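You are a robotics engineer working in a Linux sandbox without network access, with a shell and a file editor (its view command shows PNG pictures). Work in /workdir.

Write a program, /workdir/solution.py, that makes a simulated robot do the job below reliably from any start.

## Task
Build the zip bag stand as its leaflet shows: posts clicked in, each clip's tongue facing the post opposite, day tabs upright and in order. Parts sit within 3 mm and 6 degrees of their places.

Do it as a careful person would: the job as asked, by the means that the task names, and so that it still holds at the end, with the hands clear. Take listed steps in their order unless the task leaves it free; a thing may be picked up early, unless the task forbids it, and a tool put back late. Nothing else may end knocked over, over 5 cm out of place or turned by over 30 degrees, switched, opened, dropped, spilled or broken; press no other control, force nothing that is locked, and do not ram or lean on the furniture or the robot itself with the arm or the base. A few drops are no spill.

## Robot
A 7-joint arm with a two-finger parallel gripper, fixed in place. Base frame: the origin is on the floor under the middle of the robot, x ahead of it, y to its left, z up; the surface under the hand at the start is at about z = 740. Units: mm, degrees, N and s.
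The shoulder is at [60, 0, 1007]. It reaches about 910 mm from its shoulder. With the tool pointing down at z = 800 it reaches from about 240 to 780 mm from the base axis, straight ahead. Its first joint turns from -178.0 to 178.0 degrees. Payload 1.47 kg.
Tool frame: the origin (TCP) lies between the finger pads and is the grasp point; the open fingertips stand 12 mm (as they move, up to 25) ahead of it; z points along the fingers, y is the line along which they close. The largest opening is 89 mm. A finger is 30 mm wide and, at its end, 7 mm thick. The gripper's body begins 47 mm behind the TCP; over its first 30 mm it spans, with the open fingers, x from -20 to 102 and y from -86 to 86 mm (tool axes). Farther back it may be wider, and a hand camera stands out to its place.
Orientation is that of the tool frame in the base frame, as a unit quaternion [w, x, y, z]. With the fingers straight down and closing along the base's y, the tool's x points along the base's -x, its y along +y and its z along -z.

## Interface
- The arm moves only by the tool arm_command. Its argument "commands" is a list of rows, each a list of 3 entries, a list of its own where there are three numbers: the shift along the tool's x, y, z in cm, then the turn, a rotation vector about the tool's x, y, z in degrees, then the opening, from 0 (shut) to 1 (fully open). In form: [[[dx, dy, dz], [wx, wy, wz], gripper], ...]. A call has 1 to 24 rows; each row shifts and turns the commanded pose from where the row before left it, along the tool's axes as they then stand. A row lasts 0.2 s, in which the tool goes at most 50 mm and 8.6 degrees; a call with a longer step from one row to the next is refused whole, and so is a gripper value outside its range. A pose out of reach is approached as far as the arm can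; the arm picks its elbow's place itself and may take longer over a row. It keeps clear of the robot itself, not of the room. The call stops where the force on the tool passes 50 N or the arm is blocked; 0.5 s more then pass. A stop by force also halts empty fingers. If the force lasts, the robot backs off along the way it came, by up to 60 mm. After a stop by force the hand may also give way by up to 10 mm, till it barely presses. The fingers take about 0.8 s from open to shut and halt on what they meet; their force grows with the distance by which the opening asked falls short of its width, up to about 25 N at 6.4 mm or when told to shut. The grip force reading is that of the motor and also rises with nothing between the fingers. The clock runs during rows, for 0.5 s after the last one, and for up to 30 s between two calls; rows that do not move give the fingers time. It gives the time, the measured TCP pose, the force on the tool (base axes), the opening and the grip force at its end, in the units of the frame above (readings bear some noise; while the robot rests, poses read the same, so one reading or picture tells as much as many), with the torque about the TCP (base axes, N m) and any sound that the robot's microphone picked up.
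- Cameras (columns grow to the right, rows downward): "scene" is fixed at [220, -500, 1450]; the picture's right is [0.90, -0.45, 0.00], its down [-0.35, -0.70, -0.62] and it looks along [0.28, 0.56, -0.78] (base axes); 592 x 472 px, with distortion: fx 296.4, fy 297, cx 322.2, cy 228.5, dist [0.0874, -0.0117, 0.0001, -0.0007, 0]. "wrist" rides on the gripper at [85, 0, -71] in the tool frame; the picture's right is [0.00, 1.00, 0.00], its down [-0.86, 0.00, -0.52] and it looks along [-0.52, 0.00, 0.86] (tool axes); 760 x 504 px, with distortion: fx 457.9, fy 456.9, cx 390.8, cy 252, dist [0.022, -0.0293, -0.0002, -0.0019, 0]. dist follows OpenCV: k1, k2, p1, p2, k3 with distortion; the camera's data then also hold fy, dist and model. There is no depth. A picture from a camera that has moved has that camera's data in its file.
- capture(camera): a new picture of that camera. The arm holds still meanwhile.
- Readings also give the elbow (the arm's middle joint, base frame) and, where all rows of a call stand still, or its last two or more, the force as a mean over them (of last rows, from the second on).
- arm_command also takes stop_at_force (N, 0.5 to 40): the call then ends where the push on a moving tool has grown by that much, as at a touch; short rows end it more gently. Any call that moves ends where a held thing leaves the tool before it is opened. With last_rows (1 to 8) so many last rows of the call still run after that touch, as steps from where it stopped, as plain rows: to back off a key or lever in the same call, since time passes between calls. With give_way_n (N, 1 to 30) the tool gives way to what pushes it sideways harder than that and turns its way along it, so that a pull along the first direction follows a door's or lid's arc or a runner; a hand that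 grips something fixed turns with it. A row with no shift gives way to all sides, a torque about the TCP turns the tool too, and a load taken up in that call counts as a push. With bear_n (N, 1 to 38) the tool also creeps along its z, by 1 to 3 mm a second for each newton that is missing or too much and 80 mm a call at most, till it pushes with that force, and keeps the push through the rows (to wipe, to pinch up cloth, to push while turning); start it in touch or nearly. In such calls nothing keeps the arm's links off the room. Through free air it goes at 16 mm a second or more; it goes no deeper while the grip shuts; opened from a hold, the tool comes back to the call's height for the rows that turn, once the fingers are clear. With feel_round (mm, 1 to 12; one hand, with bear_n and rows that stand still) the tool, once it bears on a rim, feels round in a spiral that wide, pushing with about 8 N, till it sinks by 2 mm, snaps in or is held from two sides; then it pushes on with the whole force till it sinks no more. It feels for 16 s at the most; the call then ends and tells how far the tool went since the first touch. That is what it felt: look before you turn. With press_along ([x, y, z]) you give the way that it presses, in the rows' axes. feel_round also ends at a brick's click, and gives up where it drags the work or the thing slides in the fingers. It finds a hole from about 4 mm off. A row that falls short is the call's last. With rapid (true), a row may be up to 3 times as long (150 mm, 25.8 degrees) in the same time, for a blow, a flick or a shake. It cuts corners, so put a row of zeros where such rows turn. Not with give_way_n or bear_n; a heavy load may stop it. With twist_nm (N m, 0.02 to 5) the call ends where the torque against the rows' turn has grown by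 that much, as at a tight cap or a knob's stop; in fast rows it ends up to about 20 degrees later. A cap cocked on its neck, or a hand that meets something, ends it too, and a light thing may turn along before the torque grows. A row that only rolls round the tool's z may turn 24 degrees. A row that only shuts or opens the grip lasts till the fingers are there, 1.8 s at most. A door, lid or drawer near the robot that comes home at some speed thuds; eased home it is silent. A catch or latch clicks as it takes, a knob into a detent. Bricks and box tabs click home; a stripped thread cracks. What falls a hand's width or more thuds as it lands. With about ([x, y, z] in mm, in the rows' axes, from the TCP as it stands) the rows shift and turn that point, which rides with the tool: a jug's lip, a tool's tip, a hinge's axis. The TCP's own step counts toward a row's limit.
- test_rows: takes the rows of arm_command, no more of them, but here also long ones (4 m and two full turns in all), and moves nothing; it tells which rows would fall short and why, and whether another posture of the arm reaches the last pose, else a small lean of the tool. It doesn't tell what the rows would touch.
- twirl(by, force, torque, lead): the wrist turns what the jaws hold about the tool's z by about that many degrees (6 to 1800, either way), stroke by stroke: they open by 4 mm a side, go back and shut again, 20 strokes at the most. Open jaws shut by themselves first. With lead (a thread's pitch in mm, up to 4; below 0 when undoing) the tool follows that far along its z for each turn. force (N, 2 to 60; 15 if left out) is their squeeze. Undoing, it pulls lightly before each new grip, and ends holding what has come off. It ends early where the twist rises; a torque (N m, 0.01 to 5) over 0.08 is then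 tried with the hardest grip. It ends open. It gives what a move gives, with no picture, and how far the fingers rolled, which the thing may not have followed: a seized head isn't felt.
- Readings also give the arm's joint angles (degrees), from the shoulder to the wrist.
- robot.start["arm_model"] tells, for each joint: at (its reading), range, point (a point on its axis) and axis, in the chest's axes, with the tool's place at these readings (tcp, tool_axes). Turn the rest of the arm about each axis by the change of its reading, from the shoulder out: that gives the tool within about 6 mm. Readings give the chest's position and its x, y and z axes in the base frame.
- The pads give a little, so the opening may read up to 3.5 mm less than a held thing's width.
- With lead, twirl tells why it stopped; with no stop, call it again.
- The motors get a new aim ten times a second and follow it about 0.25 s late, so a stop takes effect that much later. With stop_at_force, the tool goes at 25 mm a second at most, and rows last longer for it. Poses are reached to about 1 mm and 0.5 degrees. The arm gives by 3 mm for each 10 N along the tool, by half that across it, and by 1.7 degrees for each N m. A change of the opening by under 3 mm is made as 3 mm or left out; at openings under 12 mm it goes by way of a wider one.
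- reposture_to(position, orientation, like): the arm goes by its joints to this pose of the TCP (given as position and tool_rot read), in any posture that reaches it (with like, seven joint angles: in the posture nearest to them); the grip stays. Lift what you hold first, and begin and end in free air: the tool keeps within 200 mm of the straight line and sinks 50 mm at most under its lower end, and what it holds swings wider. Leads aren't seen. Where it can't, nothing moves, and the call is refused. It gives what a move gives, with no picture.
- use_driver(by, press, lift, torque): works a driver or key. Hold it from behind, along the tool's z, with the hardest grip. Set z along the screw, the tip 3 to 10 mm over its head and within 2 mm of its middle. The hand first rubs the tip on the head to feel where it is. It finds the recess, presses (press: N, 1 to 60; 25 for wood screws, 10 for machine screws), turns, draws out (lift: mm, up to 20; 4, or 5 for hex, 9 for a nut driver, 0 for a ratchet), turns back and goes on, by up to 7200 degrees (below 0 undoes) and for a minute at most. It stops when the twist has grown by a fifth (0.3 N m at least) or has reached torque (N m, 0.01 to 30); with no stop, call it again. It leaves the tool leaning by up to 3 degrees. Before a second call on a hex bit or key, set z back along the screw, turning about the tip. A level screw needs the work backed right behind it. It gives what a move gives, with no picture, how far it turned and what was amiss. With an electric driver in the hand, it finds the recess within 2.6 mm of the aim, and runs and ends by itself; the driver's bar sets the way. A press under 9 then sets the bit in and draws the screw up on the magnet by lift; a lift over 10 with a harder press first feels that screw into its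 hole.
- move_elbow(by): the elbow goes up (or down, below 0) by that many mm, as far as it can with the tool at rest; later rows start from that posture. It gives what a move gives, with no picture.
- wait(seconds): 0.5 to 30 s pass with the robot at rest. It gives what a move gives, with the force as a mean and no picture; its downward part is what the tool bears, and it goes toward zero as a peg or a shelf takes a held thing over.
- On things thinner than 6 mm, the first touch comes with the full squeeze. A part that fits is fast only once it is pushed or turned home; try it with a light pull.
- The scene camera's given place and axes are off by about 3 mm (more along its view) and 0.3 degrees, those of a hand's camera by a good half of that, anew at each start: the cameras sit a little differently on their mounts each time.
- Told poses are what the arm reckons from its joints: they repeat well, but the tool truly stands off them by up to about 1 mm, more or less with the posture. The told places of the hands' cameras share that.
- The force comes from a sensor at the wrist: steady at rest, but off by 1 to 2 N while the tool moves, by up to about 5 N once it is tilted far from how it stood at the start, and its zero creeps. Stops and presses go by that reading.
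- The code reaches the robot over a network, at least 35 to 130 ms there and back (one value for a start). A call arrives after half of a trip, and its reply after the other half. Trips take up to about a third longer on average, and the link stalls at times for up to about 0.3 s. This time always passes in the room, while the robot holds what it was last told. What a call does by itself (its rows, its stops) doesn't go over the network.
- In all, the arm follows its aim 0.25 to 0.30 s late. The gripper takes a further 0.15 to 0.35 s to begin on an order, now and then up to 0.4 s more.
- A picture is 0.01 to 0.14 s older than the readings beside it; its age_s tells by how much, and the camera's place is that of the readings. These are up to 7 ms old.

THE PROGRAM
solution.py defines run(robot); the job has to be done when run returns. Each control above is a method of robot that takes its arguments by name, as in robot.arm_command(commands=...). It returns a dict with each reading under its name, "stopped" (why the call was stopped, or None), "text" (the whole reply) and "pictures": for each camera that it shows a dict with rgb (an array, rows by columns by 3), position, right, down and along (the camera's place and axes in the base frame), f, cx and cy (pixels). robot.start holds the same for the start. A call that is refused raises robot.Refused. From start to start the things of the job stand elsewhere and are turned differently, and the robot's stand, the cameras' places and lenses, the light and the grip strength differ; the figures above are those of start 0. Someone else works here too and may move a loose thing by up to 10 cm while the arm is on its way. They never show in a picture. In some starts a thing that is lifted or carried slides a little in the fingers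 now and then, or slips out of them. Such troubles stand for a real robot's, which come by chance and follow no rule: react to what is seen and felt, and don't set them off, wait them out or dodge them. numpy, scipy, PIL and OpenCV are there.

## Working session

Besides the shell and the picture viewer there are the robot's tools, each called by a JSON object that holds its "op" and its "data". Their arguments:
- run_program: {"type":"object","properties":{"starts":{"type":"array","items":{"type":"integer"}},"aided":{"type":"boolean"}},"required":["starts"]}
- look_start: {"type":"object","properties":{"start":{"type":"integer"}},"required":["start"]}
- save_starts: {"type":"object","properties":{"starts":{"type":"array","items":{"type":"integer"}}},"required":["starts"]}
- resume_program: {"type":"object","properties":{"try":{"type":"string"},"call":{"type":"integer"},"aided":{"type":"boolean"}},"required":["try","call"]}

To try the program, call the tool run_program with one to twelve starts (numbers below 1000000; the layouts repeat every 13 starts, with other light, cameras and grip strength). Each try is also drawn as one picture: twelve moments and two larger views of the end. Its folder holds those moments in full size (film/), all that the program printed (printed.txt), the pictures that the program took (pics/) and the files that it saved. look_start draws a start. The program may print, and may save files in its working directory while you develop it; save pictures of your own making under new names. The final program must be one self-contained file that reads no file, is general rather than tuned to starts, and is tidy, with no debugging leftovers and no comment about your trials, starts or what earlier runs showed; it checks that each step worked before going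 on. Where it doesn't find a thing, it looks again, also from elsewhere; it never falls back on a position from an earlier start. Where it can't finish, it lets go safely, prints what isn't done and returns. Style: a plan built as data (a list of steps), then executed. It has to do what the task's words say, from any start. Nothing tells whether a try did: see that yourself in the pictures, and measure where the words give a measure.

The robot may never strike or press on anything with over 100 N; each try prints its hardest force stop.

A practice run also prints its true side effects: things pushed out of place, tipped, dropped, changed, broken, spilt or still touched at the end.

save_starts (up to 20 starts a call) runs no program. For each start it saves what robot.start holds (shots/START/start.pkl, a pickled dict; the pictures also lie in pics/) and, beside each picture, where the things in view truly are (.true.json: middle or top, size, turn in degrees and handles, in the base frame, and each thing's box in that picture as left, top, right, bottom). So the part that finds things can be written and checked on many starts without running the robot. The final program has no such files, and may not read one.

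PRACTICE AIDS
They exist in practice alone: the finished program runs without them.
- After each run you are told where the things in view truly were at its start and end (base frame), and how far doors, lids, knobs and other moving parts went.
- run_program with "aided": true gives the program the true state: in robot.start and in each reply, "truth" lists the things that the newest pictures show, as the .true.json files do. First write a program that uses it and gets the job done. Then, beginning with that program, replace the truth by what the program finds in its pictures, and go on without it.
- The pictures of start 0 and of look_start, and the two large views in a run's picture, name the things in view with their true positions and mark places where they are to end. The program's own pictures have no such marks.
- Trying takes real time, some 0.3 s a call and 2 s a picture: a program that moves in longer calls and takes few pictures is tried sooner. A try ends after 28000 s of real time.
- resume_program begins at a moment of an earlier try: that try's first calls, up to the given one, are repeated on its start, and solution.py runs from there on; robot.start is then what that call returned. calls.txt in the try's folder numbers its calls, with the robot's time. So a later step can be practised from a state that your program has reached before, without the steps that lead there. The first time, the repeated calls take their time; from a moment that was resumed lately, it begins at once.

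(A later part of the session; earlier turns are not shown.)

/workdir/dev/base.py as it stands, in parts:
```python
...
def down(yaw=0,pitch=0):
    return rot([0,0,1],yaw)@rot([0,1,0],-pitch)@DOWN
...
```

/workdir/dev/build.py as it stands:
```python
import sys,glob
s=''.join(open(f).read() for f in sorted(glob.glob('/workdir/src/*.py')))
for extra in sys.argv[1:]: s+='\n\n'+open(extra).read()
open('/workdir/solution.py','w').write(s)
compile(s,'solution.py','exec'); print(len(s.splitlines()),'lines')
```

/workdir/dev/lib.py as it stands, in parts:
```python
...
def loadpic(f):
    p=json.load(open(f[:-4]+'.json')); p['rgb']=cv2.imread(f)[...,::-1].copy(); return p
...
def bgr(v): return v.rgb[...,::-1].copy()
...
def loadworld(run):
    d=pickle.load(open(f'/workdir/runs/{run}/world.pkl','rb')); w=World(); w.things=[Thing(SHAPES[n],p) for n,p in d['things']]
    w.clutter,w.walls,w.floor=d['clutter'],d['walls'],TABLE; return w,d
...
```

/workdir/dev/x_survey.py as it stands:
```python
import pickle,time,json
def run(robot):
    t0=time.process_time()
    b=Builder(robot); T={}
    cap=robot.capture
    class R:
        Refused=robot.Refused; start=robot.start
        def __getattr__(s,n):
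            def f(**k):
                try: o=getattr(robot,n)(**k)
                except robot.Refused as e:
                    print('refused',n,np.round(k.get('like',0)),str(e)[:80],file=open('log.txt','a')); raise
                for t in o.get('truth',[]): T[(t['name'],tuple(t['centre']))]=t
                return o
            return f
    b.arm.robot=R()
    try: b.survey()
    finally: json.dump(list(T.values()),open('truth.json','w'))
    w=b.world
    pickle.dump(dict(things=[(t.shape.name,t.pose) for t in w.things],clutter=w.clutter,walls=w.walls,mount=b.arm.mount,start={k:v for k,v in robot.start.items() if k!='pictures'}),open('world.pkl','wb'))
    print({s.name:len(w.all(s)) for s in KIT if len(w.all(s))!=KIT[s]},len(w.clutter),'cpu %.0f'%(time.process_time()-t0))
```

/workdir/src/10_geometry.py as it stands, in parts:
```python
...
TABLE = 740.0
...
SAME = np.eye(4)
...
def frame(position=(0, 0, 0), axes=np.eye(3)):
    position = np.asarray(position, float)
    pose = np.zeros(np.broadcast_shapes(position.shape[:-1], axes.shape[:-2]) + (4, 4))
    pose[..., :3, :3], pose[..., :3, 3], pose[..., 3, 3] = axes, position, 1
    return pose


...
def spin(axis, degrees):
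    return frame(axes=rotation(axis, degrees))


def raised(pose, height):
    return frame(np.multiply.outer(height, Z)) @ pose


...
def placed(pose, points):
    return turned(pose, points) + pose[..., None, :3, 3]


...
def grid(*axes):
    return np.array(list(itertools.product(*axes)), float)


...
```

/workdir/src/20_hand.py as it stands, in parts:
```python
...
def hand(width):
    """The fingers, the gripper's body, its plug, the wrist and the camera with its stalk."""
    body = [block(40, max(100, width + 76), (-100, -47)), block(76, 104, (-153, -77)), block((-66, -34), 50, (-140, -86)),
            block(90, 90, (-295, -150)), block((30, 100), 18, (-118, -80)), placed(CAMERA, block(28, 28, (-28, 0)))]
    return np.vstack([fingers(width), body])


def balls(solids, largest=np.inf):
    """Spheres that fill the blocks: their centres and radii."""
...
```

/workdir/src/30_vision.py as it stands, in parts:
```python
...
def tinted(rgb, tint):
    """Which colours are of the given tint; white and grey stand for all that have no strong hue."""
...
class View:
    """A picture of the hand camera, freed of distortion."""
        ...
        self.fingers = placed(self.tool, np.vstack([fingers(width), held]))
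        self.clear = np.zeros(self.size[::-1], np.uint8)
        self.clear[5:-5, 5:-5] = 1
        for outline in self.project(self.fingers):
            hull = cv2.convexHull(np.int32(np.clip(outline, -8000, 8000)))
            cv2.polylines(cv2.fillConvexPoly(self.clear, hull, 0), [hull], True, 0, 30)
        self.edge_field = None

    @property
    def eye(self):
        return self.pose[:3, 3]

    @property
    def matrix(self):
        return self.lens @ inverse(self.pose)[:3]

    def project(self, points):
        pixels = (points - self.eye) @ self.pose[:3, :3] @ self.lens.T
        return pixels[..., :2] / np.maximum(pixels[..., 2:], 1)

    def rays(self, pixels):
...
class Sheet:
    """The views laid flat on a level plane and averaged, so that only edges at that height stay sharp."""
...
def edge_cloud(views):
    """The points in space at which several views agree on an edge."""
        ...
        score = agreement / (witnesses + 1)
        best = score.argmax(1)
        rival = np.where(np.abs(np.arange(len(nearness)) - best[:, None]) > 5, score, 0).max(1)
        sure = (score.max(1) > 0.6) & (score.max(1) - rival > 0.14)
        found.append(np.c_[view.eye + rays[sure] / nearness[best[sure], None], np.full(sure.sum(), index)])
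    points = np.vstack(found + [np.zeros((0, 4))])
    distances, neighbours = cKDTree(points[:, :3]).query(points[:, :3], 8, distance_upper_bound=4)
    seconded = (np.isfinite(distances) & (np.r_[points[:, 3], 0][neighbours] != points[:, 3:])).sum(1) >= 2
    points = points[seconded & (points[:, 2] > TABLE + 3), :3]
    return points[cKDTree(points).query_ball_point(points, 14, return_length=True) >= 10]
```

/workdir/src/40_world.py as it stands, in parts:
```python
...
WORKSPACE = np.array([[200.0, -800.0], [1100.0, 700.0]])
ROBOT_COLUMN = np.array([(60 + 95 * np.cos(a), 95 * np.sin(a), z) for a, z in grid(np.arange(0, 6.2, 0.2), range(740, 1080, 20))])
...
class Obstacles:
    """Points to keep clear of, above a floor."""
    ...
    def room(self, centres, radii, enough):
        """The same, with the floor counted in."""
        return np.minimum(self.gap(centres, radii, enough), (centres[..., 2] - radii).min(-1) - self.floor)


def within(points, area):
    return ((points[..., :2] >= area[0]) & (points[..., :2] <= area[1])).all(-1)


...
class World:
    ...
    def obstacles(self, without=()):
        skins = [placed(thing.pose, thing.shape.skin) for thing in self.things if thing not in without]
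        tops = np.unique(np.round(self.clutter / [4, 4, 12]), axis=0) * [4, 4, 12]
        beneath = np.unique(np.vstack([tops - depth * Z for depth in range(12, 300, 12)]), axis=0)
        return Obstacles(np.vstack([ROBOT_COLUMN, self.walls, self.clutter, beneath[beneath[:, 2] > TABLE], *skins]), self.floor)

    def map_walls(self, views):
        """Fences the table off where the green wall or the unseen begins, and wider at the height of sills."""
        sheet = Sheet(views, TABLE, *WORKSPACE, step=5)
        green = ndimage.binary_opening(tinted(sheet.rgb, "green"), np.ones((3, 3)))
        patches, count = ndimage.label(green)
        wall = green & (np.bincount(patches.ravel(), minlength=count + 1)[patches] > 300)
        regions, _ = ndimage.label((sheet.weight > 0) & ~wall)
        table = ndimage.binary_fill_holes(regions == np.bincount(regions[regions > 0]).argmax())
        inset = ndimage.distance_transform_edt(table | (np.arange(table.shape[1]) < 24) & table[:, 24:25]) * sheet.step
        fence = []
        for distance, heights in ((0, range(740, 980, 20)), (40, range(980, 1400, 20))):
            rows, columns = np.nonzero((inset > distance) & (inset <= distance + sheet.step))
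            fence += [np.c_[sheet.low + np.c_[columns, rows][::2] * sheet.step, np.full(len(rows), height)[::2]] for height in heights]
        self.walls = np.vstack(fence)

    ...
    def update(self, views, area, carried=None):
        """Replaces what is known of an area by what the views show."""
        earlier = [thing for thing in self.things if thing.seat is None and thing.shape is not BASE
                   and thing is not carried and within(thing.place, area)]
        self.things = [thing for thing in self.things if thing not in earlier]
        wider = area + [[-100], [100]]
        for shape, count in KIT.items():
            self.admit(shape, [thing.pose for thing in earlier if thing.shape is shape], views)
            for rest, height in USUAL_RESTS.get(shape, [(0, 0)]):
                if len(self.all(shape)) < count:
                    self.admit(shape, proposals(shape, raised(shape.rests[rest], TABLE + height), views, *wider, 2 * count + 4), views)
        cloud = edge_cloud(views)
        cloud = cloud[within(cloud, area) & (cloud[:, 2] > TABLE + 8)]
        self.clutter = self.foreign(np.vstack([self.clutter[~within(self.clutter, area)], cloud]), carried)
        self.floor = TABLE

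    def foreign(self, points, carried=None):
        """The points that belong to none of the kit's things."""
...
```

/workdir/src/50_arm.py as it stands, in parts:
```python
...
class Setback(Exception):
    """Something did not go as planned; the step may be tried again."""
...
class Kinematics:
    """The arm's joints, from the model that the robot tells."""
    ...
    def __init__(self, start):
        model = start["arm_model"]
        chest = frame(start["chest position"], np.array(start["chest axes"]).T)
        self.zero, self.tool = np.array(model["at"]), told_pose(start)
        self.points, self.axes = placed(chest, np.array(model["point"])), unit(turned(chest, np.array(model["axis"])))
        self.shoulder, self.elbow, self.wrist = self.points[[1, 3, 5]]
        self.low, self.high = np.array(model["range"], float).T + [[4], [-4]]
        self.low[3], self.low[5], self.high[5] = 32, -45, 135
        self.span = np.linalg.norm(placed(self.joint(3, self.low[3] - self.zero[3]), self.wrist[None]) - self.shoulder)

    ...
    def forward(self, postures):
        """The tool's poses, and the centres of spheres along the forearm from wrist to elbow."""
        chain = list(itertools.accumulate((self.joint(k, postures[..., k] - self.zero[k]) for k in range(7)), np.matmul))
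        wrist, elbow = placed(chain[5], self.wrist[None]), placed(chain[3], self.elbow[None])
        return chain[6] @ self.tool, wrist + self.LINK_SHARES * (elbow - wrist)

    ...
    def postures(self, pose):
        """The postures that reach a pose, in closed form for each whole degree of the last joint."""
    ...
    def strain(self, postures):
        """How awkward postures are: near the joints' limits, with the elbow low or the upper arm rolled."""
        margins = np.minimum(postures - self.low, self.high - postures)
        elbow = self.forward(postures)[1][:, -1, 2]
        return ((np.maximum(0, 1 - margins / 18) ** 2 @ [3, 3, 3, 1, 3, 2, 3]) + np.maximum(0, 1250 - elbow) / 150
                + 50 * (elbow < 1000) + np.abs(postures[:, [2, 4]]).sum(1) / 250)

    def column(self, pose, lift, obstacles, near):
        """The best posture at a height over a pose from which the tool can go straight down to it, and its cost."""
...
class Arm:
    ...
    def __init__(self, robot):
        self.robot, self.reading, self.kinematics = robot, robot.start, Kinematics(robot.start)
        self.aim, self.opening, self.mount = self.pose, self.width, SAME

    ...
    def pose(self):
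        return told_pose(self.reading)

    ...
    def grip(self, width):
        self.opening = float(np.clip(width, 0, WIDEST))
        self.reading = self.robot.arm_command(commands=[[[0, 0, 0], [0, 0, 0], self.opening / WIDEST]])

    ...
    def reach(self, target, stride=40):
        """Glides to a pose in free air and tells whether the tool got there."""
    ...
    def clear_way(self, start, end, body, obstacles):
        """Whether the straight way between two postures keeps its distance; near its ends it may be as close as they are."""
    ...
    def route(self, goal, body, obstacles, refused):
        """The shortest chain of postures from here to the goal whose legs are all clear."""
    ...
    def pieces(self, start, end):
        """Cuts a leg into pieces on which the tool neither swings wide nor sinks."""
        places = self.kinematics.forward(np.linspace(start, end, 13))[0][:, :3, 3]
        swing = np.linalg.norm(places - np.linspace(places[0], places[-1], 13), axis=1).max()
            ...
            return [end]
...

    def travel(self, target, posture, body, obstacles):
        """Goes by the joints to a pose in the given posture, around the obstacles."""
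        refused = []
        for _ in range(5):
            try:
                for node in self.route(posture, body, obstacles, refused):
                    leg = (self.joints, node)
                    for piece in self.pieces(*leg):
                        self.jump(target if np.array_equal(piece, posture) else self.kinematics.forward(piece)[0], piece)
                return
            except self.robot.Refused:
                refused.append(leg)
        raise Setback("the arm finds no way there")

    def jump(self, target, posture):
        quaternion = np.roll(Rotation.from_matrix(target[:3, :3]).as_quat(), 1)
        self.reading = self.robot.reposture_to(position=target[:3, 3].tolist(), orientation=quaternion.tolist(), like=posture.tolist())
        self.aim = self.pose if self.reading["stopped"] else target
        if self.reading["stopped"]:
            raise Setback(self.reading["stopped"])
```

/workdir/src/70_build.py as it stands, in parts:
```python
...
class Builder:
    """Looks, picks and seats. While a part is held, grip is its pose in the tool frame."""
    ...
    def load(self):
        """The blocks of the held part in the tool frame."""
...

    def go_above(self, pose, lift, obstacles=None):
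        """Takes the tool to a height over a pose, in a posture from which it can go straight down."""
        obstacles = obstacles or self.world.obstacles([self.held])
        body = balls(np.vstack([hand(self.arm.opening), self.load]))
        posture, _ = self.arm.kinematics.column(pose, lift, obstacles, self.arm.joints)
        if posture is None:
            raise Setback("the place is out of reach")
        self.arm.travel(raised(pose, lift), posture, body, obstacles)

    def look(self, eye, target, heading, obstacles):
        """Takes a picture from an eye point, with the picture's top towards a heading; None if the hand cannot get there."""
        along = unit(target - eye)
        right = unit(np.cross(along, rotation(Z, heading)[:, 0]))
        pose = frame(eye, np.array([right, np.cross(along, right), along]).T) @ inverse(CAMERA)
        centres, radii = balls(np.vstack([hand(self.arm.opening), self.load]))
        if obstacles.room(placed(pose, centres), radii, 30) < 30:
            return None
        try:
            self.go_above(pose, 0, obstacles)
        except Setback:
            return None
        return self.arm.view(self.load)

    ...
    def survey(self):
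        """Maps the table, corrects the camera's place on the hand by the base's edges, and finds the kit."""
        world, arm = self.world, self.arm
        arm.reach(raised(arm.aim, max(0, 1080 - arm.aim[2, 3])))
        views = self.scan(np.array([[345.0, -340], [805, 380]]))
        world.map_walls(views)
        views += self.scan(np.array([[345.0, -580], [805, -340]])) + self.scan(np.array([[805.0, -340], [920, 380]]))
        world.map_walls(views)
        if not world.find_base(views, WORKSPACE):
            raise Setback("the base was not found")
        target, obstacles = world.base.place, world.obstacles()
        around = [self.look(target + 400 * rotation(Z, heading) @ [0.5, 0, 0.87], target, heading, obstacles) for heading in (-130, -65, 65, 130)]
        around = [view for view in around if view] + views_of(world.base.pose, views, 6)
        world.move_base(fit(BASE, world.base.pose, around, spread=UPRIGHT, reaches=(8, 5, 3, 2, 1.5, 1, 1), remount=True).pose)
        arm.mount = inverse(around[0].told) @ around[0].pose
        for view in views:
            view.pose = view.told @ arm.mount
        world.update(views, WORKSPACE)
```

View /workdir/tmp/w0.png

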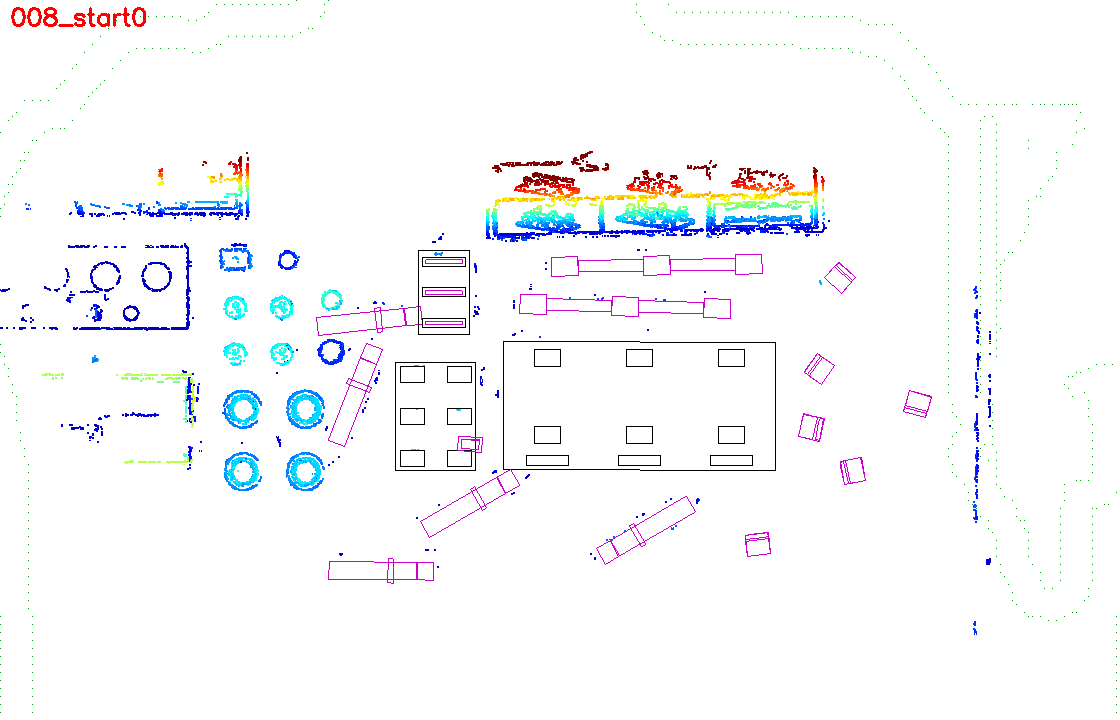

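```bash
cd /workdir && cat > dev/x_refuse.py <<'E'
import pickle,time
def run(robot):
    b=Builder(robot); a=b.arm; K=a.kinematics; rng=np.random.default_rng(int(abs(a.pose[1,3])*10)); log=[]
    a.reach(raised(a.aim, max(0, 1080 - a.aim[2, 3]))); a.grip(0)
    ob=Obstacles(np.vstack([ROBOT_COLUMN,grid([850],range(-400,400,20),range(740,1400,20)),grid(range(0,900,20),[-430],range(740,1400,20))]),880); body=balls(hand(0))
    while len(log)<260:
        p=frame([rng.uniform(300,750),rng.uniform(-300,300),rng.uniform(940,1130)])@spin(Z,rng.uniform(-180,180))@spin(Y,rng.uniform(-55,55))@spin(X,180)
        Q=K.postures(p)
        if not len(Q): continue
        s=K.strain(Q); Q=Q[s<s.min()+rng.choice([0.1,0.1,1,3])]; q=Q[rng.integers(len(Q))]
        if ob.room(placed(p,body[0]),body[1],30)<30 or not a.clear_way(a.joints,q,body,ob): continue
        for piece in a.pieces(a.joints,q):
            q0=a.joints
            try: a.jump(K.forward(piece)[0],piece); log.append((q0,piece,a.joints,1,a.reading['elbow']))
            except robot.Refused as e: log.append((q0,piece,q0,0,str(e))); break
    pickle.dump((log,{k:v for k,v in robot.start.items() if k!='pictures'}),open('log.pkl','wb')); print(np.mean([l[3] for l in log]))
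E
python3 dev/build.py dev/x_refuse.py
```

```text
1160 lines
```

{"op": "run_program", "data": {"starts": [0,4]}}

```text
start 0: the program ran to its end; ended at 724 s after 262 calls; force stops 0; side effects: none; picture: runs/009_start0/film.png
truly, at the start (base frame, mm): grey rail middle [718.0, -132.0, 747.0], turned -91.0 degrees; grey rail middle [769.0, -171.0, 747.0], turned -89.0 degrees; green bag clip middle [567.0, -364.0, 753.0], turned -13.0 degrees; green bag clip middle [754.0, -400.0, 753.0], turned 47.0 degrees; green bag clip middle [596.0, -498.0, 753.0], turned -105.0 degrees; green bag clip middle [640.0, -375.0, 753.0], turned 146.0 degrees; green bag clip middle [512.0, -417.0, 753.0], turned -169.0 degrees; green bag clip middle [420.0, -298.0, 753.0], turned 96.0 degrees; yellow day tab middle [735.0, 95.0, 769.0], turned -90.0 degrees; red day tab middle [773.0, 95.0, 769.0], turned -90.0 degrees; blue day tab middle [697.0, 95.0, 769.0], turned -90.0 degrees; white post middle [699.0, 188.0, 749.0], turned -174.0 degrees; white post middle [471.0, 62.0, 749.0], turned -150.0 degrees; white post middle [545.0, 62.0, 813.0], turned 87.0 degrees; white post middle [387.0, 174.0, 749.0], turned 180.0 degrees; white post middle [438.0, -158.0, 749.0], turned 30.0 degrees
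truly, at the end (base frame, mm): grey rail middle [718.0, -132.0, 747.0], turned -91.0 degrees; grey rail middle [769.0, -171.0, 747.0], turned -89.0 degrees; green bag clip middle [567.0, -364.0, 753.0], turned -13.0 degrees; green bag clip middle [754.0, -400.0, 753.0], turned 47.0 degrees; green bag clip middle [596.0, -498.0, 753.0], turned -105.0 degrees; green bag clip middle [640.0, -375.0, 753.0], turned 146.0 degrees; green bag clip middle [512.0, -417.0, 753.0], turned -169.0 degrees; green bag clip middle [420.0, -298.0, 753.0], turned 96.0 degrees; yellow day tab middle [735.0, 95.0, 769.0], turned -90.0 degrees; red day tab middle [773.0, 95.0, 769.0], turned -90.0 degrees; blue day tab middle [697.0, 95.0, 769.0], turned -90.0 degrees; white post middle [699.0, 188.0, 749.0], turned -174.0 degrees; white post middle [471.0, 62.0, 749.0], turned -150.0 degrees; white post middle [545.0, 62.0, 813.0], turned 87.0 degrees; white post middle [387.0, 174.0, 749.0], turned 180.0 degrees; white post middle [438.0, -158.0, 749.0], turned 30.0 degrees
0.9538461538461539

start 4: the program crashed; ended at 0 s after 1 calls; force stops 0; side effects: none; picture: runs/009_start4/film.png
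truly, at the start (base frame, mm): grey rail middle [703.0, -163.0, 747.0], turned -91.0 degrees; grey rail middle [771.0, -155.0, 747.0], turned -92.0 degrees; green bag clip middle [492.0, -463.0, 753.0], turned 156.0 degrees; green bag clip middle [572.0, -459.0, 753.0], turned -143.0 degrees; green bag clip middle [655.0, -381.0, 753.0], turned -129.0 degrees; green bag clip middle [461.0, -287.0, 753.0], turned -81.0 degrees; green bag clip middle [582.0, -376.0, 753.0], turned 77.0 degrees; green bag clip middle [734.0, -398.0, 753.0], turned -156.0 degrees; yellow day tab middle [735.0, 95.0, 769.0], turned -90.0 degrees; red day tab middle [773.0, 95.0, 769.0], turned -90.0 degrees; blue day tab middle [697.0, 95.0, 769.0], turned -90.0 degrees; white post middle [817.0, 176.0, 749.0], turned -86.0 degrees; white post middle [439.0, 108.0, 749.0], turned -56.0 degrees; white post middle [740.0, 21.0, 749.0], turned -92.0 degrees; white post middle [883.0, 50.0, 749.0], turned -119.0 degrees; white post middle [605.0, 185.0, 749.0], turned 72.0 degrees
truly, at the end (base frame, mm): grey rail middle [703.0, -163.0, 747.0], turned -91.0 degrees; grey rail middle [771.0, -155.0, 747.0], turned -92.0 degrees; green bag clip middle [492.0, -463.0, 753.0], turned 156.0 degrees; green bag clip middle [572.0, -459.0, 753.0], turned -143.0 degrees; green bag clip middle [655.0, -381.0, 753.0], turned -129.0 degrees; green bag clip middle [461.0, -287.0, 753.0], turned -81.0 degrees; green bag clip middle [582.0, -376.0, 753.0], turned 77.0 degrees; green bag clip middle [734.0, -398.0, 753.0], turned -156.0 degrees; yellow day tab middle [735.0, 95.0, 769.0], turned -90.0 degrees; red day tab middle [773.0, 95.0, 769.0], turned -90.0 degrees; blue day tab middle [697.0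, 95.0, 769.0], turned -90.0 degrees; white post middle [817.0, 176.0, 749.0], turned -86.0 degrees; white post middle [439.0, 108.0, 749.0], turned -56.0 degrees; white post middle [740.0, 21.0, 749.0], turned -92.0 degrees; white post middle [883.0, 50.0, 749.0], turned -119.0 degrees; white post middle [605.0, 185.0, 749.0], turned 72.0 degrees
Traceback (most recent call last):
  File "solution.py", line 1148, in run
    a.reach(raised(a.aim, max(0, 1080 - a.aim[2, 3]))); a.grip(0)
    ~~~~~~~^^^^^^^^^^^^^^^^^^^^^^^^^^^^^^^^^^^^^^^^^^^
  File "solution.py", line 862, in reach
    self.glide(target, stride)
    ~~~~~~~~~~^^^^^^^^^^^^^^^^
  File "solution.py", line 851, in glide
    self.reading = self.robot.arm_command(commands=rows[first:first + 24], **guard)
                   ~~~~~~~~~~~~~~~~~~~~~~^^^^^^^^^^^^^^^^^^^^^^^^^^^^^^^^^^^^^^^^^^
Refused: 1.0011261261261262 is not a number from 0 to 1
```

```bash
cd /workdir && sed -i 's/self.aim, self.opening, self.mount = self.pose, self.width, SAME/self.aim, self.opening, self.mount = self.pose, min(self.width, WIDEST), SAME/' src/50_arm.py && cat > dev/t7.py <<'E'
from lib import *
log,st=pickle.load(open('/workdir/runs/009_start0/log.pkl','rb')); K=Kinematics(st)
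for q0,q,q1,ok,e in log:
    if not ok: print('REF',q0.round(),q.round(),K.forward(q)[0][:3,3].round(),K.forward(q)[1][-1].round(),K.forward(q)[1][0].round(),e[:30])
d=np.array([np.abs(q-q1).max() for q0,q,q1,ok,e in log if ok]); print(np.percentile(d,[50,90,99,100]))
for q0,q,q1,ok,e in log:
    if ok and (np.abs(q-q1).max()>25): print('far',q.round(),q1.round())
for q0,q,q1,ok,e in log:
    if ok and K.forward(q)[1][-1][0]<-40: print('ok',q.round(),q1.round(),K.forward(q)[1][-1].round(),e)
E
python3 dev/t7.py
```

```text
REF [ -1. -30. -20. 132.  -8.  44.  -3.] [-22. -57.   7. 148.  15.  55. 165.] [ 390.  -54. 1123.] [-139.   87. 1211.] [ 190.  -13. 1282.] it found no way there; nothing
REF [-86. -55.  89.  88.  36.  93. -88.] [-23. -54.  32.  82.  30.  86. -42.] [ 228.  333. 1433.] [-125.  109. 1214.] [  -3.  248. 1512.] it found no way there; nothing
REF [ 10. -42. -46. 133.  20.  62. 108.] [-76. -53.   5. 152.  54.  75.  91.] [ 312. -198. 1084.] [  14.  197. 1225.] [ 121. -137. 1246.] it found no way there; nothing
REF [-86. -32.  89. 112.  12.  78.  63.] [-36. -37.  82. 122. -15.  61.  93.] [ 421.  285. 1018.] [ -46.  142. 1246.] [ 232.  347. 1181.] it found no way there; nothing
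REF [-86. -32.  89. 112.  12.  78.  63.] [-26. -36.  42. 133.  -3.  73. -95.] [ 402.   64. 1038.] [ -49.   93. 1268.] [ 297.  150. 1257.] it found no way there; nothing
REF [  1.  10.  18. 106.  26.  66.  80.] [-37. -90.  35. 171.  66.  60. 136.] [ 372.   28. 1029.] [-157.  199. 1052.] [ 149.   61. 1155.] it found no way there; nothing
REF [-43.  32.  63. 100.  10.  34. 120.] [-48. -53.  15. 144.  22.  66. 156.] [ 362. -119. 1095.] [ -68.  160. 1223.] [ 212.  -41. 1290.] it found no way there; nothing
REF [ -2.  13. -15. 102.  -8.  76. 137.] [ -54.  -50.   17.  158.   43.   75. -103.] [334. -56. 967.] [ -40.  163. 1235.] [ 210.  -80. 1192.] it found no way there; nothing
REF [ 65. -41. -79. 118.  -1.  63. -37.] [-25. -53. -18. 147.  13.  70. -63.] [ 312. -143. 1075.] [-133.   72. 1222.] [ 143. -140. 1270.] it found no way there; nothing
REF [  4. -18.  11. 116.  16.  66. -40.] [-29. -40.  47. 108.  14.  79. -64.] [ 410.  226. 1186.] [ -60.  111. 1256.] [ 243.  237. 1382.] it found no way there; nothing
REF [-10. -22.  17. 125. -44.  92. 109.] [-33. -46.  10. 147.   6.  76. 104.] [ 307.  -96. 1010.] [ -82.  102. 1248.] [ 234.  -52. 1253.] it found no way there; nothing
REF [113.  48. -85. 107.  14.  75.  95.] [ 129.   45. -166.  136.   10.   74.    0.] [ 330. -167. 1093.] [ -37.  142. 1250.] [ 230.  -78. 1314.] it found no way there; nothing
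[ 1.65  5.44 11.05 23.36]
ok [-11. -35. -23. 124.   1.  78. 127.] [-14. -34. -21. 124.   2.  78. 126.] [ -71.    5. 1274.] [-66.0, 11.1, 1276.1]
ok [-30. -37.  22. 146.  -4.  28.  25.] [-29. -37.  22. 146.  -5.  28.  26.] [ -51.   85. 1270.] [-52.1, 83.1, 1270.0]
ok [  0. -30. -21. 132.  -9.  44.  -3.] [ -1. -30. -20. 132.  -8.  44.  -3.] [ -46.  -19. 1284.] [-45.8, -16.9, 1285.0]
ok [-22. -39.  18. 134.   2.  77.  56.] [-22. -39.  18. 134.   2.  77.  56.] [ -68.   70. 1266.] [-67.9, 69.2, 1265.8]
ok [ 13. -44. -47. 134.  18.  61. 110.] [ 10. -42. -46. 133.  20.  62. 108.] [-104.  -77. 1243.] [-98.9, -67.0, 1250.1]
ok [ 37. -59.  -8. 170. -20.  44.  26.] [ 36. -59.  -7. 170. -18.  43.  25.] [-114. -141. 1203.] [-117.0, -137.1, 1203.0]
ok [ -2. -70. -16. 161. -20.  62.  10.] [ -3. -70. -16. 161. -19.  62.   9.] [-198.   -5. 1156.] [-196.9, 0.9, 1157.0]
ok [ -8. -55.  13. 162. -14.  56.  60.] [ -8. -56.  13. 162. -14.  56.  59.] [-149.   40. 1215.] [-148.9, 40.9, 1215.0]
ok [  -6.  -46.  -18.  148.  -19.   65. -154.] [  -4.  -46.  -19.  148.  -20.   66. -153.] [-116.    1. 1247.] [-118.1, -5.1, 1245.1]
ok [ 39. -42. -64. 138.  11.  47. 101.] [ 36. -39. -62. 138.  15.  48.  98.] [ -50. -148. 1241.] [-46.0, -135.9, 1248.9]
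ok [-13. -47.  18. 150.  30.  65. 122.] [-13. -47.  18. 150.  30.  65. 122.] [-113.   56. 1242.] [-112.1, 56.9, 1242.9]
ok [ 26. -36.   2. 134.  90.  18.  85.] [ 26. -36.   2. 134.  90.  18.  86.] [ -57.  -55. 1275.] [-57.9, -54.0, 1275.1]
ok [-13. -47.  30. 145.  23.  76. 152.] [-14. -48.  30. 145.  24.  76. 152.] [-113.   67. 1239.] [-115.1, 68.8, 1238.1]
ok [  7. -34. -21. 131.  21.  51. -44.] [  7. -34. -21. 131.  21.  51. -44.] [ -60.  -33. 1278.] [-60.1, -34.0, 1277.1]
ok [  5. -55.   5. 163.  -6.  57.  33.] [  4. -55.   6. 163.  -5.  57.  32.] [-150.  -12. 1217.] [-150.0, -8.9, 1218.1]
ok [-16. -54.  -5. 110.  10.  77. 145.] [-18. -53.  -5. 110.  11.  77. 144.] [-138.   53. 1223.] [-135.0, 60.2, 1224.0]
ok [ 33. -56. -43. 116.  -5.  57. 137.] [ 30. -54. -42. 116.  -1.  57. 134.] [-107. -151. 1202.] [-106.9, -136.9, 1211.8]
ok [ 24. -34.  17. 153. -31.  85. -54.] [ 24. -34.  17. 153. -31.  84. -54.] [ -59.  -36. 1277.] [-59.9, -38.1, 1277.0]
ok [  -8.  -51.   14.  137.    4.   78. -153.] [  -5.  -50.   13.  137.    2.   78. -151.] [-132.   41. 1231.] [-130.9, 27.1, 1234.0]
ok [-30. -36. -16. 157.   4.  33. 152.] [-31. -36. -15. 156.   6.  33. 151.] [ -63.   54. 1273.] [-59.9, 57.0, 1273.1]
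ok [  26.  -38.  -11.  152.   -8.   65. -148.] [  27.  -39.  -11.  152.   -8.   65. -147.] [ -63.  -71. 1269.] [-62.9, -73.0, 1268.0]
ok [ 17. -42.  28. 145. -13.  31.  42.] [ 16. -42.  28. 145. -12.  30.  42.] [-100.  -24. 1257.] [-102.0, -20.8, 1256.1]
ok [ 14. -49.   4. 154.   5.  70. -19.] [ 14. -49.   4. 154.   5.  70. -19.] [-124.  -42. 1238.] [-123.0, -40.9, 1238.0]
ok [-13. -41.   2. 140. -50.  77.  91.] [-15. -41.   3. 140. -49.  77.  91.] [ -88.   37. 1263.] [-86.8, 42.1, 1262.9]
ok [  3. -56.   0. 154.  -3.  70.  13.] [  3. -56.   0. 154.  -2.  70.  13.] [-155.  -11. 1212.] [-155.1, -10.0, 1213.0]
```

```bash
cd /workdir && cat >> dev/lib.py <<'E'
def surveyviews(run,mount=SAME):
    return [View(loadpic(f),0,mount) for f in sorted(glob.glob(f'/workdir/runs/{run}/pics/*_wrist.png'))[1:]]
E
cat > dev/t8.py <<'E'
from lib import *
w,d=loadworld(sys.argv[1]); V=surveyviews(sys.argv[1],d['mount']); print(len(V)); print(np.array([v.eye for v in V]).round().T)
s=Sheet(V,TABLE,*WORKSPACE,step=2)
im=np.uint8(s.rgb)[::-1,::-1,::-1].transpose(1,0,2); g=np.uint8(tinted(s.rgb,'green')*255)[::-1,::-1].T
cv2.imwrite('/workdir/tmp/a.png',np.vstack([np.hstack([im,np.dstack([g]*3)]),cv2.resize(tile([bgr(v) for v in V[-11:-3]],4),(2*im.shape[1],500))]))
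E
python3 dev/t8.py 008_start0
```

```text
41
[[ 408.  416.  407.  404.  416.  533.  527.  533.  508.  496.  524.  638.  654.  640.  641.  616.  633.  746.  765.  750.  751.  743.  735.  390.  415.  533.  498.
   599.  619.  743.  684.  790.  849.  855.  867.  795.  797.  466.  677.  678.  466.]
 [-291.  -23.   90.  219.  298.  298.  185.   81.  -45. -177. -274. -285. -141.  -35.   74.  208.  310.  336.  193.   72.  -48. -142. -275. -431. -412. -421. -456.
  -433. -421. -413. -440. -231. -141.  -57.   99.  186.  268. -301. -330.   31.    4.]
 [1170. 1170. 1171. 1170. 1170. 1170. 1170. 1170. 1170. 1170. 1170. 1169. 1170. 1170. 1170. 1170. 1170. 1170. 1170. 1170. 1171. 1170. 1170. 1170. 1171. 1170. 1170.
  1171. 1170. 1170. 1171. 1170. 1170. 1170. 1170. 1170. 1170. 1088. 1089. 1088. 1089.]]
```

View /workdir/tmp/a.png

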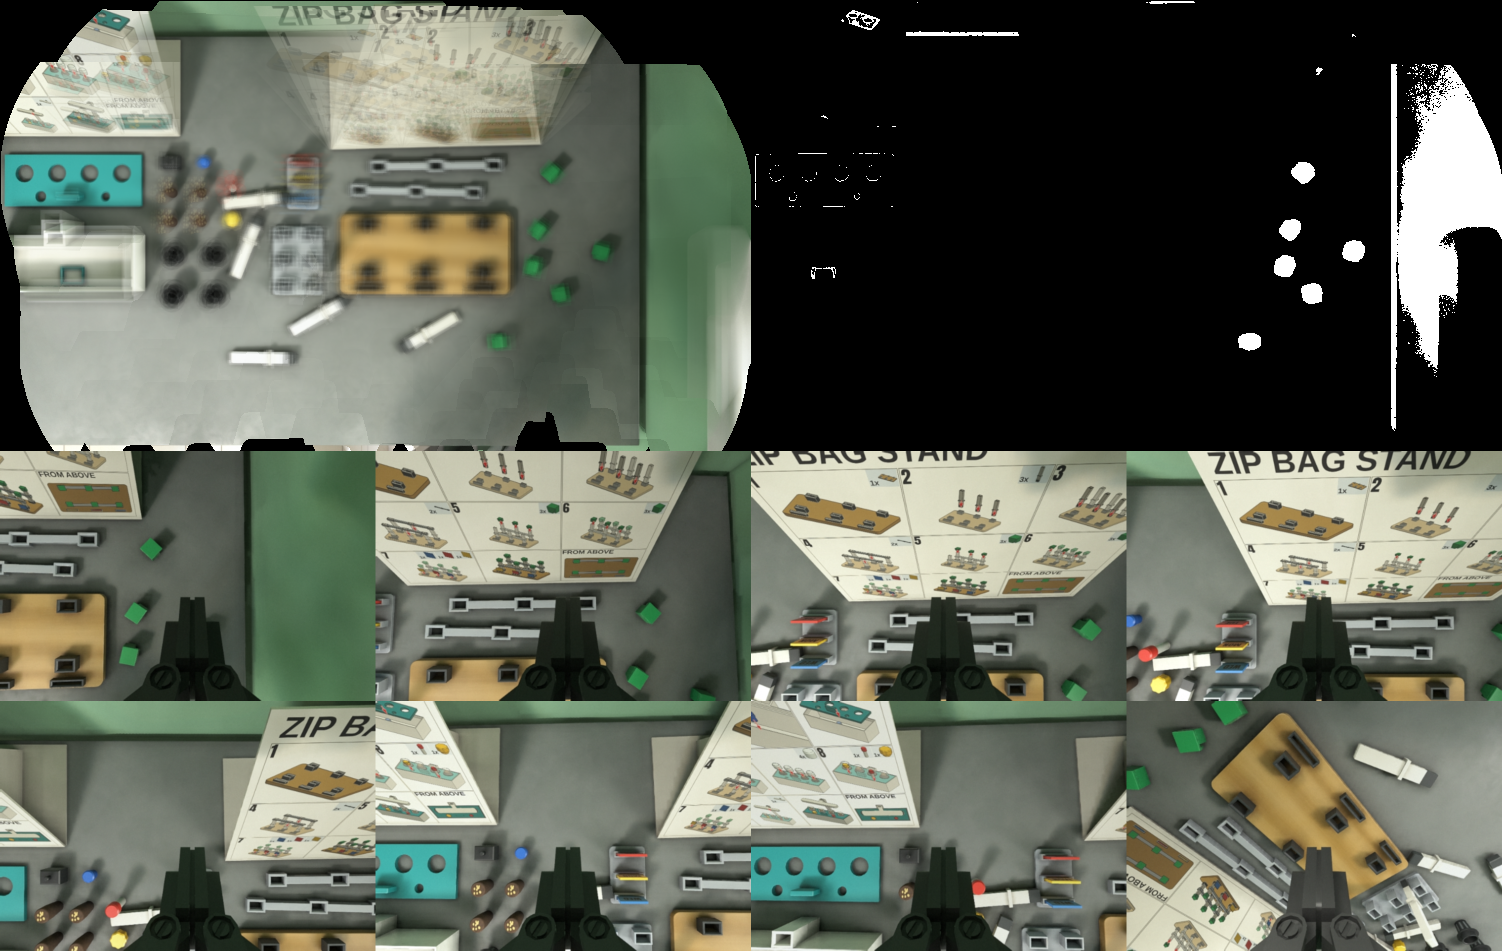

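```bash
cd /workdir && python3 - <<'E'
s=open('src/40_world.py').read()
s=s.replace("""        green = ndimage.binary_opening(tinted(sheet.rgb, "green"), np.ones((3, 3)))
""","""        greenness = (sheet.rgb[..., 1] - sheet.rgb[..., ::2].max(2)) / (sheet.rgb.mean(2) + 5)
        green = ndimage.binary_opening(greenness > np.median(greenness[sheet.weight > 0]) + 0.13, np.ones((3, 3)))
""")
s=s.replace("""        cloud = edge_cloud(views)
        cloud = cloud[within(cloud, area) & (cloud[:, 2] > TABLE + 8)]
        self.clutter = self.foreign(np.vstack([self.clutter[~within(self.clutter, area)], cloud]), carried)
""","""        cloud = edge_cloud(views)
        cloud = cloud[within(cloud, area) & (cloud[:, 2] > TABLE + 8)]
        cloud = self.foreign(np.vstack([self.clutter[~within(self.clutter, area)], cloud]), carried)
        self.clutter = cloud[cKDTree(cloud).query_ball_point(cloud, 12, return_length=True) >= 14]
""")
open('src/40_world.py','w').write(s)
s=open('src/30_vision.py').read()
s=s.replace("""    points = points[seconded & (points[:, 2] > TABLE + 3), :3]
    return points[cKDTree(points).query_ball_point(points, 14, return_length=True) >= 10]""","""    return points[seconded, :3]""")
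open('src/30_vision.py','w').write(s)
s=open('src/50_arm.py').read()
s=s.replace('''        """How awkward postures are: near the joints' limits, with the elbow low or the upper arm rolled."""
        margins = np.minimum(postures - self.low, self.high - postures)
        elbow = self.forward(postures)[1][:, -1, 2]
        return ((np.maximum(0, 1 - margins / 18) ** 2 @ [3, 3, 3, 1, 3, 2, 3]) + np.maximum(0, 1250 - elbow) / 150
                + 50 * (elbow < 1000) + np.abs(postures[:, [2, 4]]).sum(1) / 250)
''','''        """How awkward postures are: near the joints' limits, with the elbow low or far back, rolled, or refused before."""
        margins = np.minimum(postures - self.low, self.high - postures)
        ahead, _, height = self.forward(postures)[1][:, -1].T
        return ((np.maximum(0, 1 - margins / 18) ** 2 @ [3, 3, 3, 1, 3, 2, 3]) + np.abs(postures[:, [2, 4]]).sum(1) / 250
                + np.maximum(0, 1250 - height) / 150 + 50 * (height < 1000) + np.maximum(0, 10 - ahead) / 25
                + sum(3 * (np.abs(postures - refused).max(1) < 25) for refused in self.refused))
''')
s=s.replace("""        self.span = np.linalg.norm(""","""        self.refused = []
        self.span = np.linalg.norm(""")
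old=s[s.index('    def travel('):s.index('    def jump(')]
s=s.replace(old,'''    def travel(self, pose, lift, body, obstacles):
        """Goes by the joints and around the obstacles to a height over a pose, from where it can go straight down."""
        refused = []
        for _ in range(6):
            posture, _ = self.kinematics.column(pose, lift, obstacles, self.joints)
            if posture is None:
                raise Setback("the place is out of reach")
            try:
                for node in self.route(posture, body, obstacles, refused):
                    leg = (self.joints, node)
                    for piece in self.pieces(*leg):
                        self.jump(raised(pose, lift) if piece is posture else self.kinematics.forward(piece)[0], piece)
                return
            except self.robot.Refused:
                refused.append(leg)
                self.kinematics.refused.append(piece)
        raise Setback("the arm finds no way there")

''').replace("if piece is posture else","if np.array_equal(piece, posture) else")
open('src/50_arm.py','w').write(s)
s=open('src/70_build.py').read()
old=s[s.index('        obstacles = obstacles or'):s.index('    def look(')]
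s=s.replace(old,'''        self.arm.travel(pose, lift, self.body, obstacles or self.world.obstacles([self.held]))

''')
s=s.replace('''    def go_above(''','''    @property
    def body(self):
        return balls(np.vstack([hand(self.arm.opening), self.load]))

    def go_above(''')
s=s.replace("centres, radii = balls(np.vstack([hand(self.arm.opening), self.load]))","centres, radii = self.body")
s=s.replace("[[345.0, -340], [805, 380]]","[[380.0, -340], [800, 380]]").replace("[[345.0, -580], [805, -340]]","[[380.0, -580], [800, -340]]").replace("[[805.0, -340], [920, 380]]","[[800.0, -340], [900, 380]]")
open('src/70_build.py','w').write(s)
E
python3 dev/build.py dev/x_survey.py
```

```text
1171 lines
```

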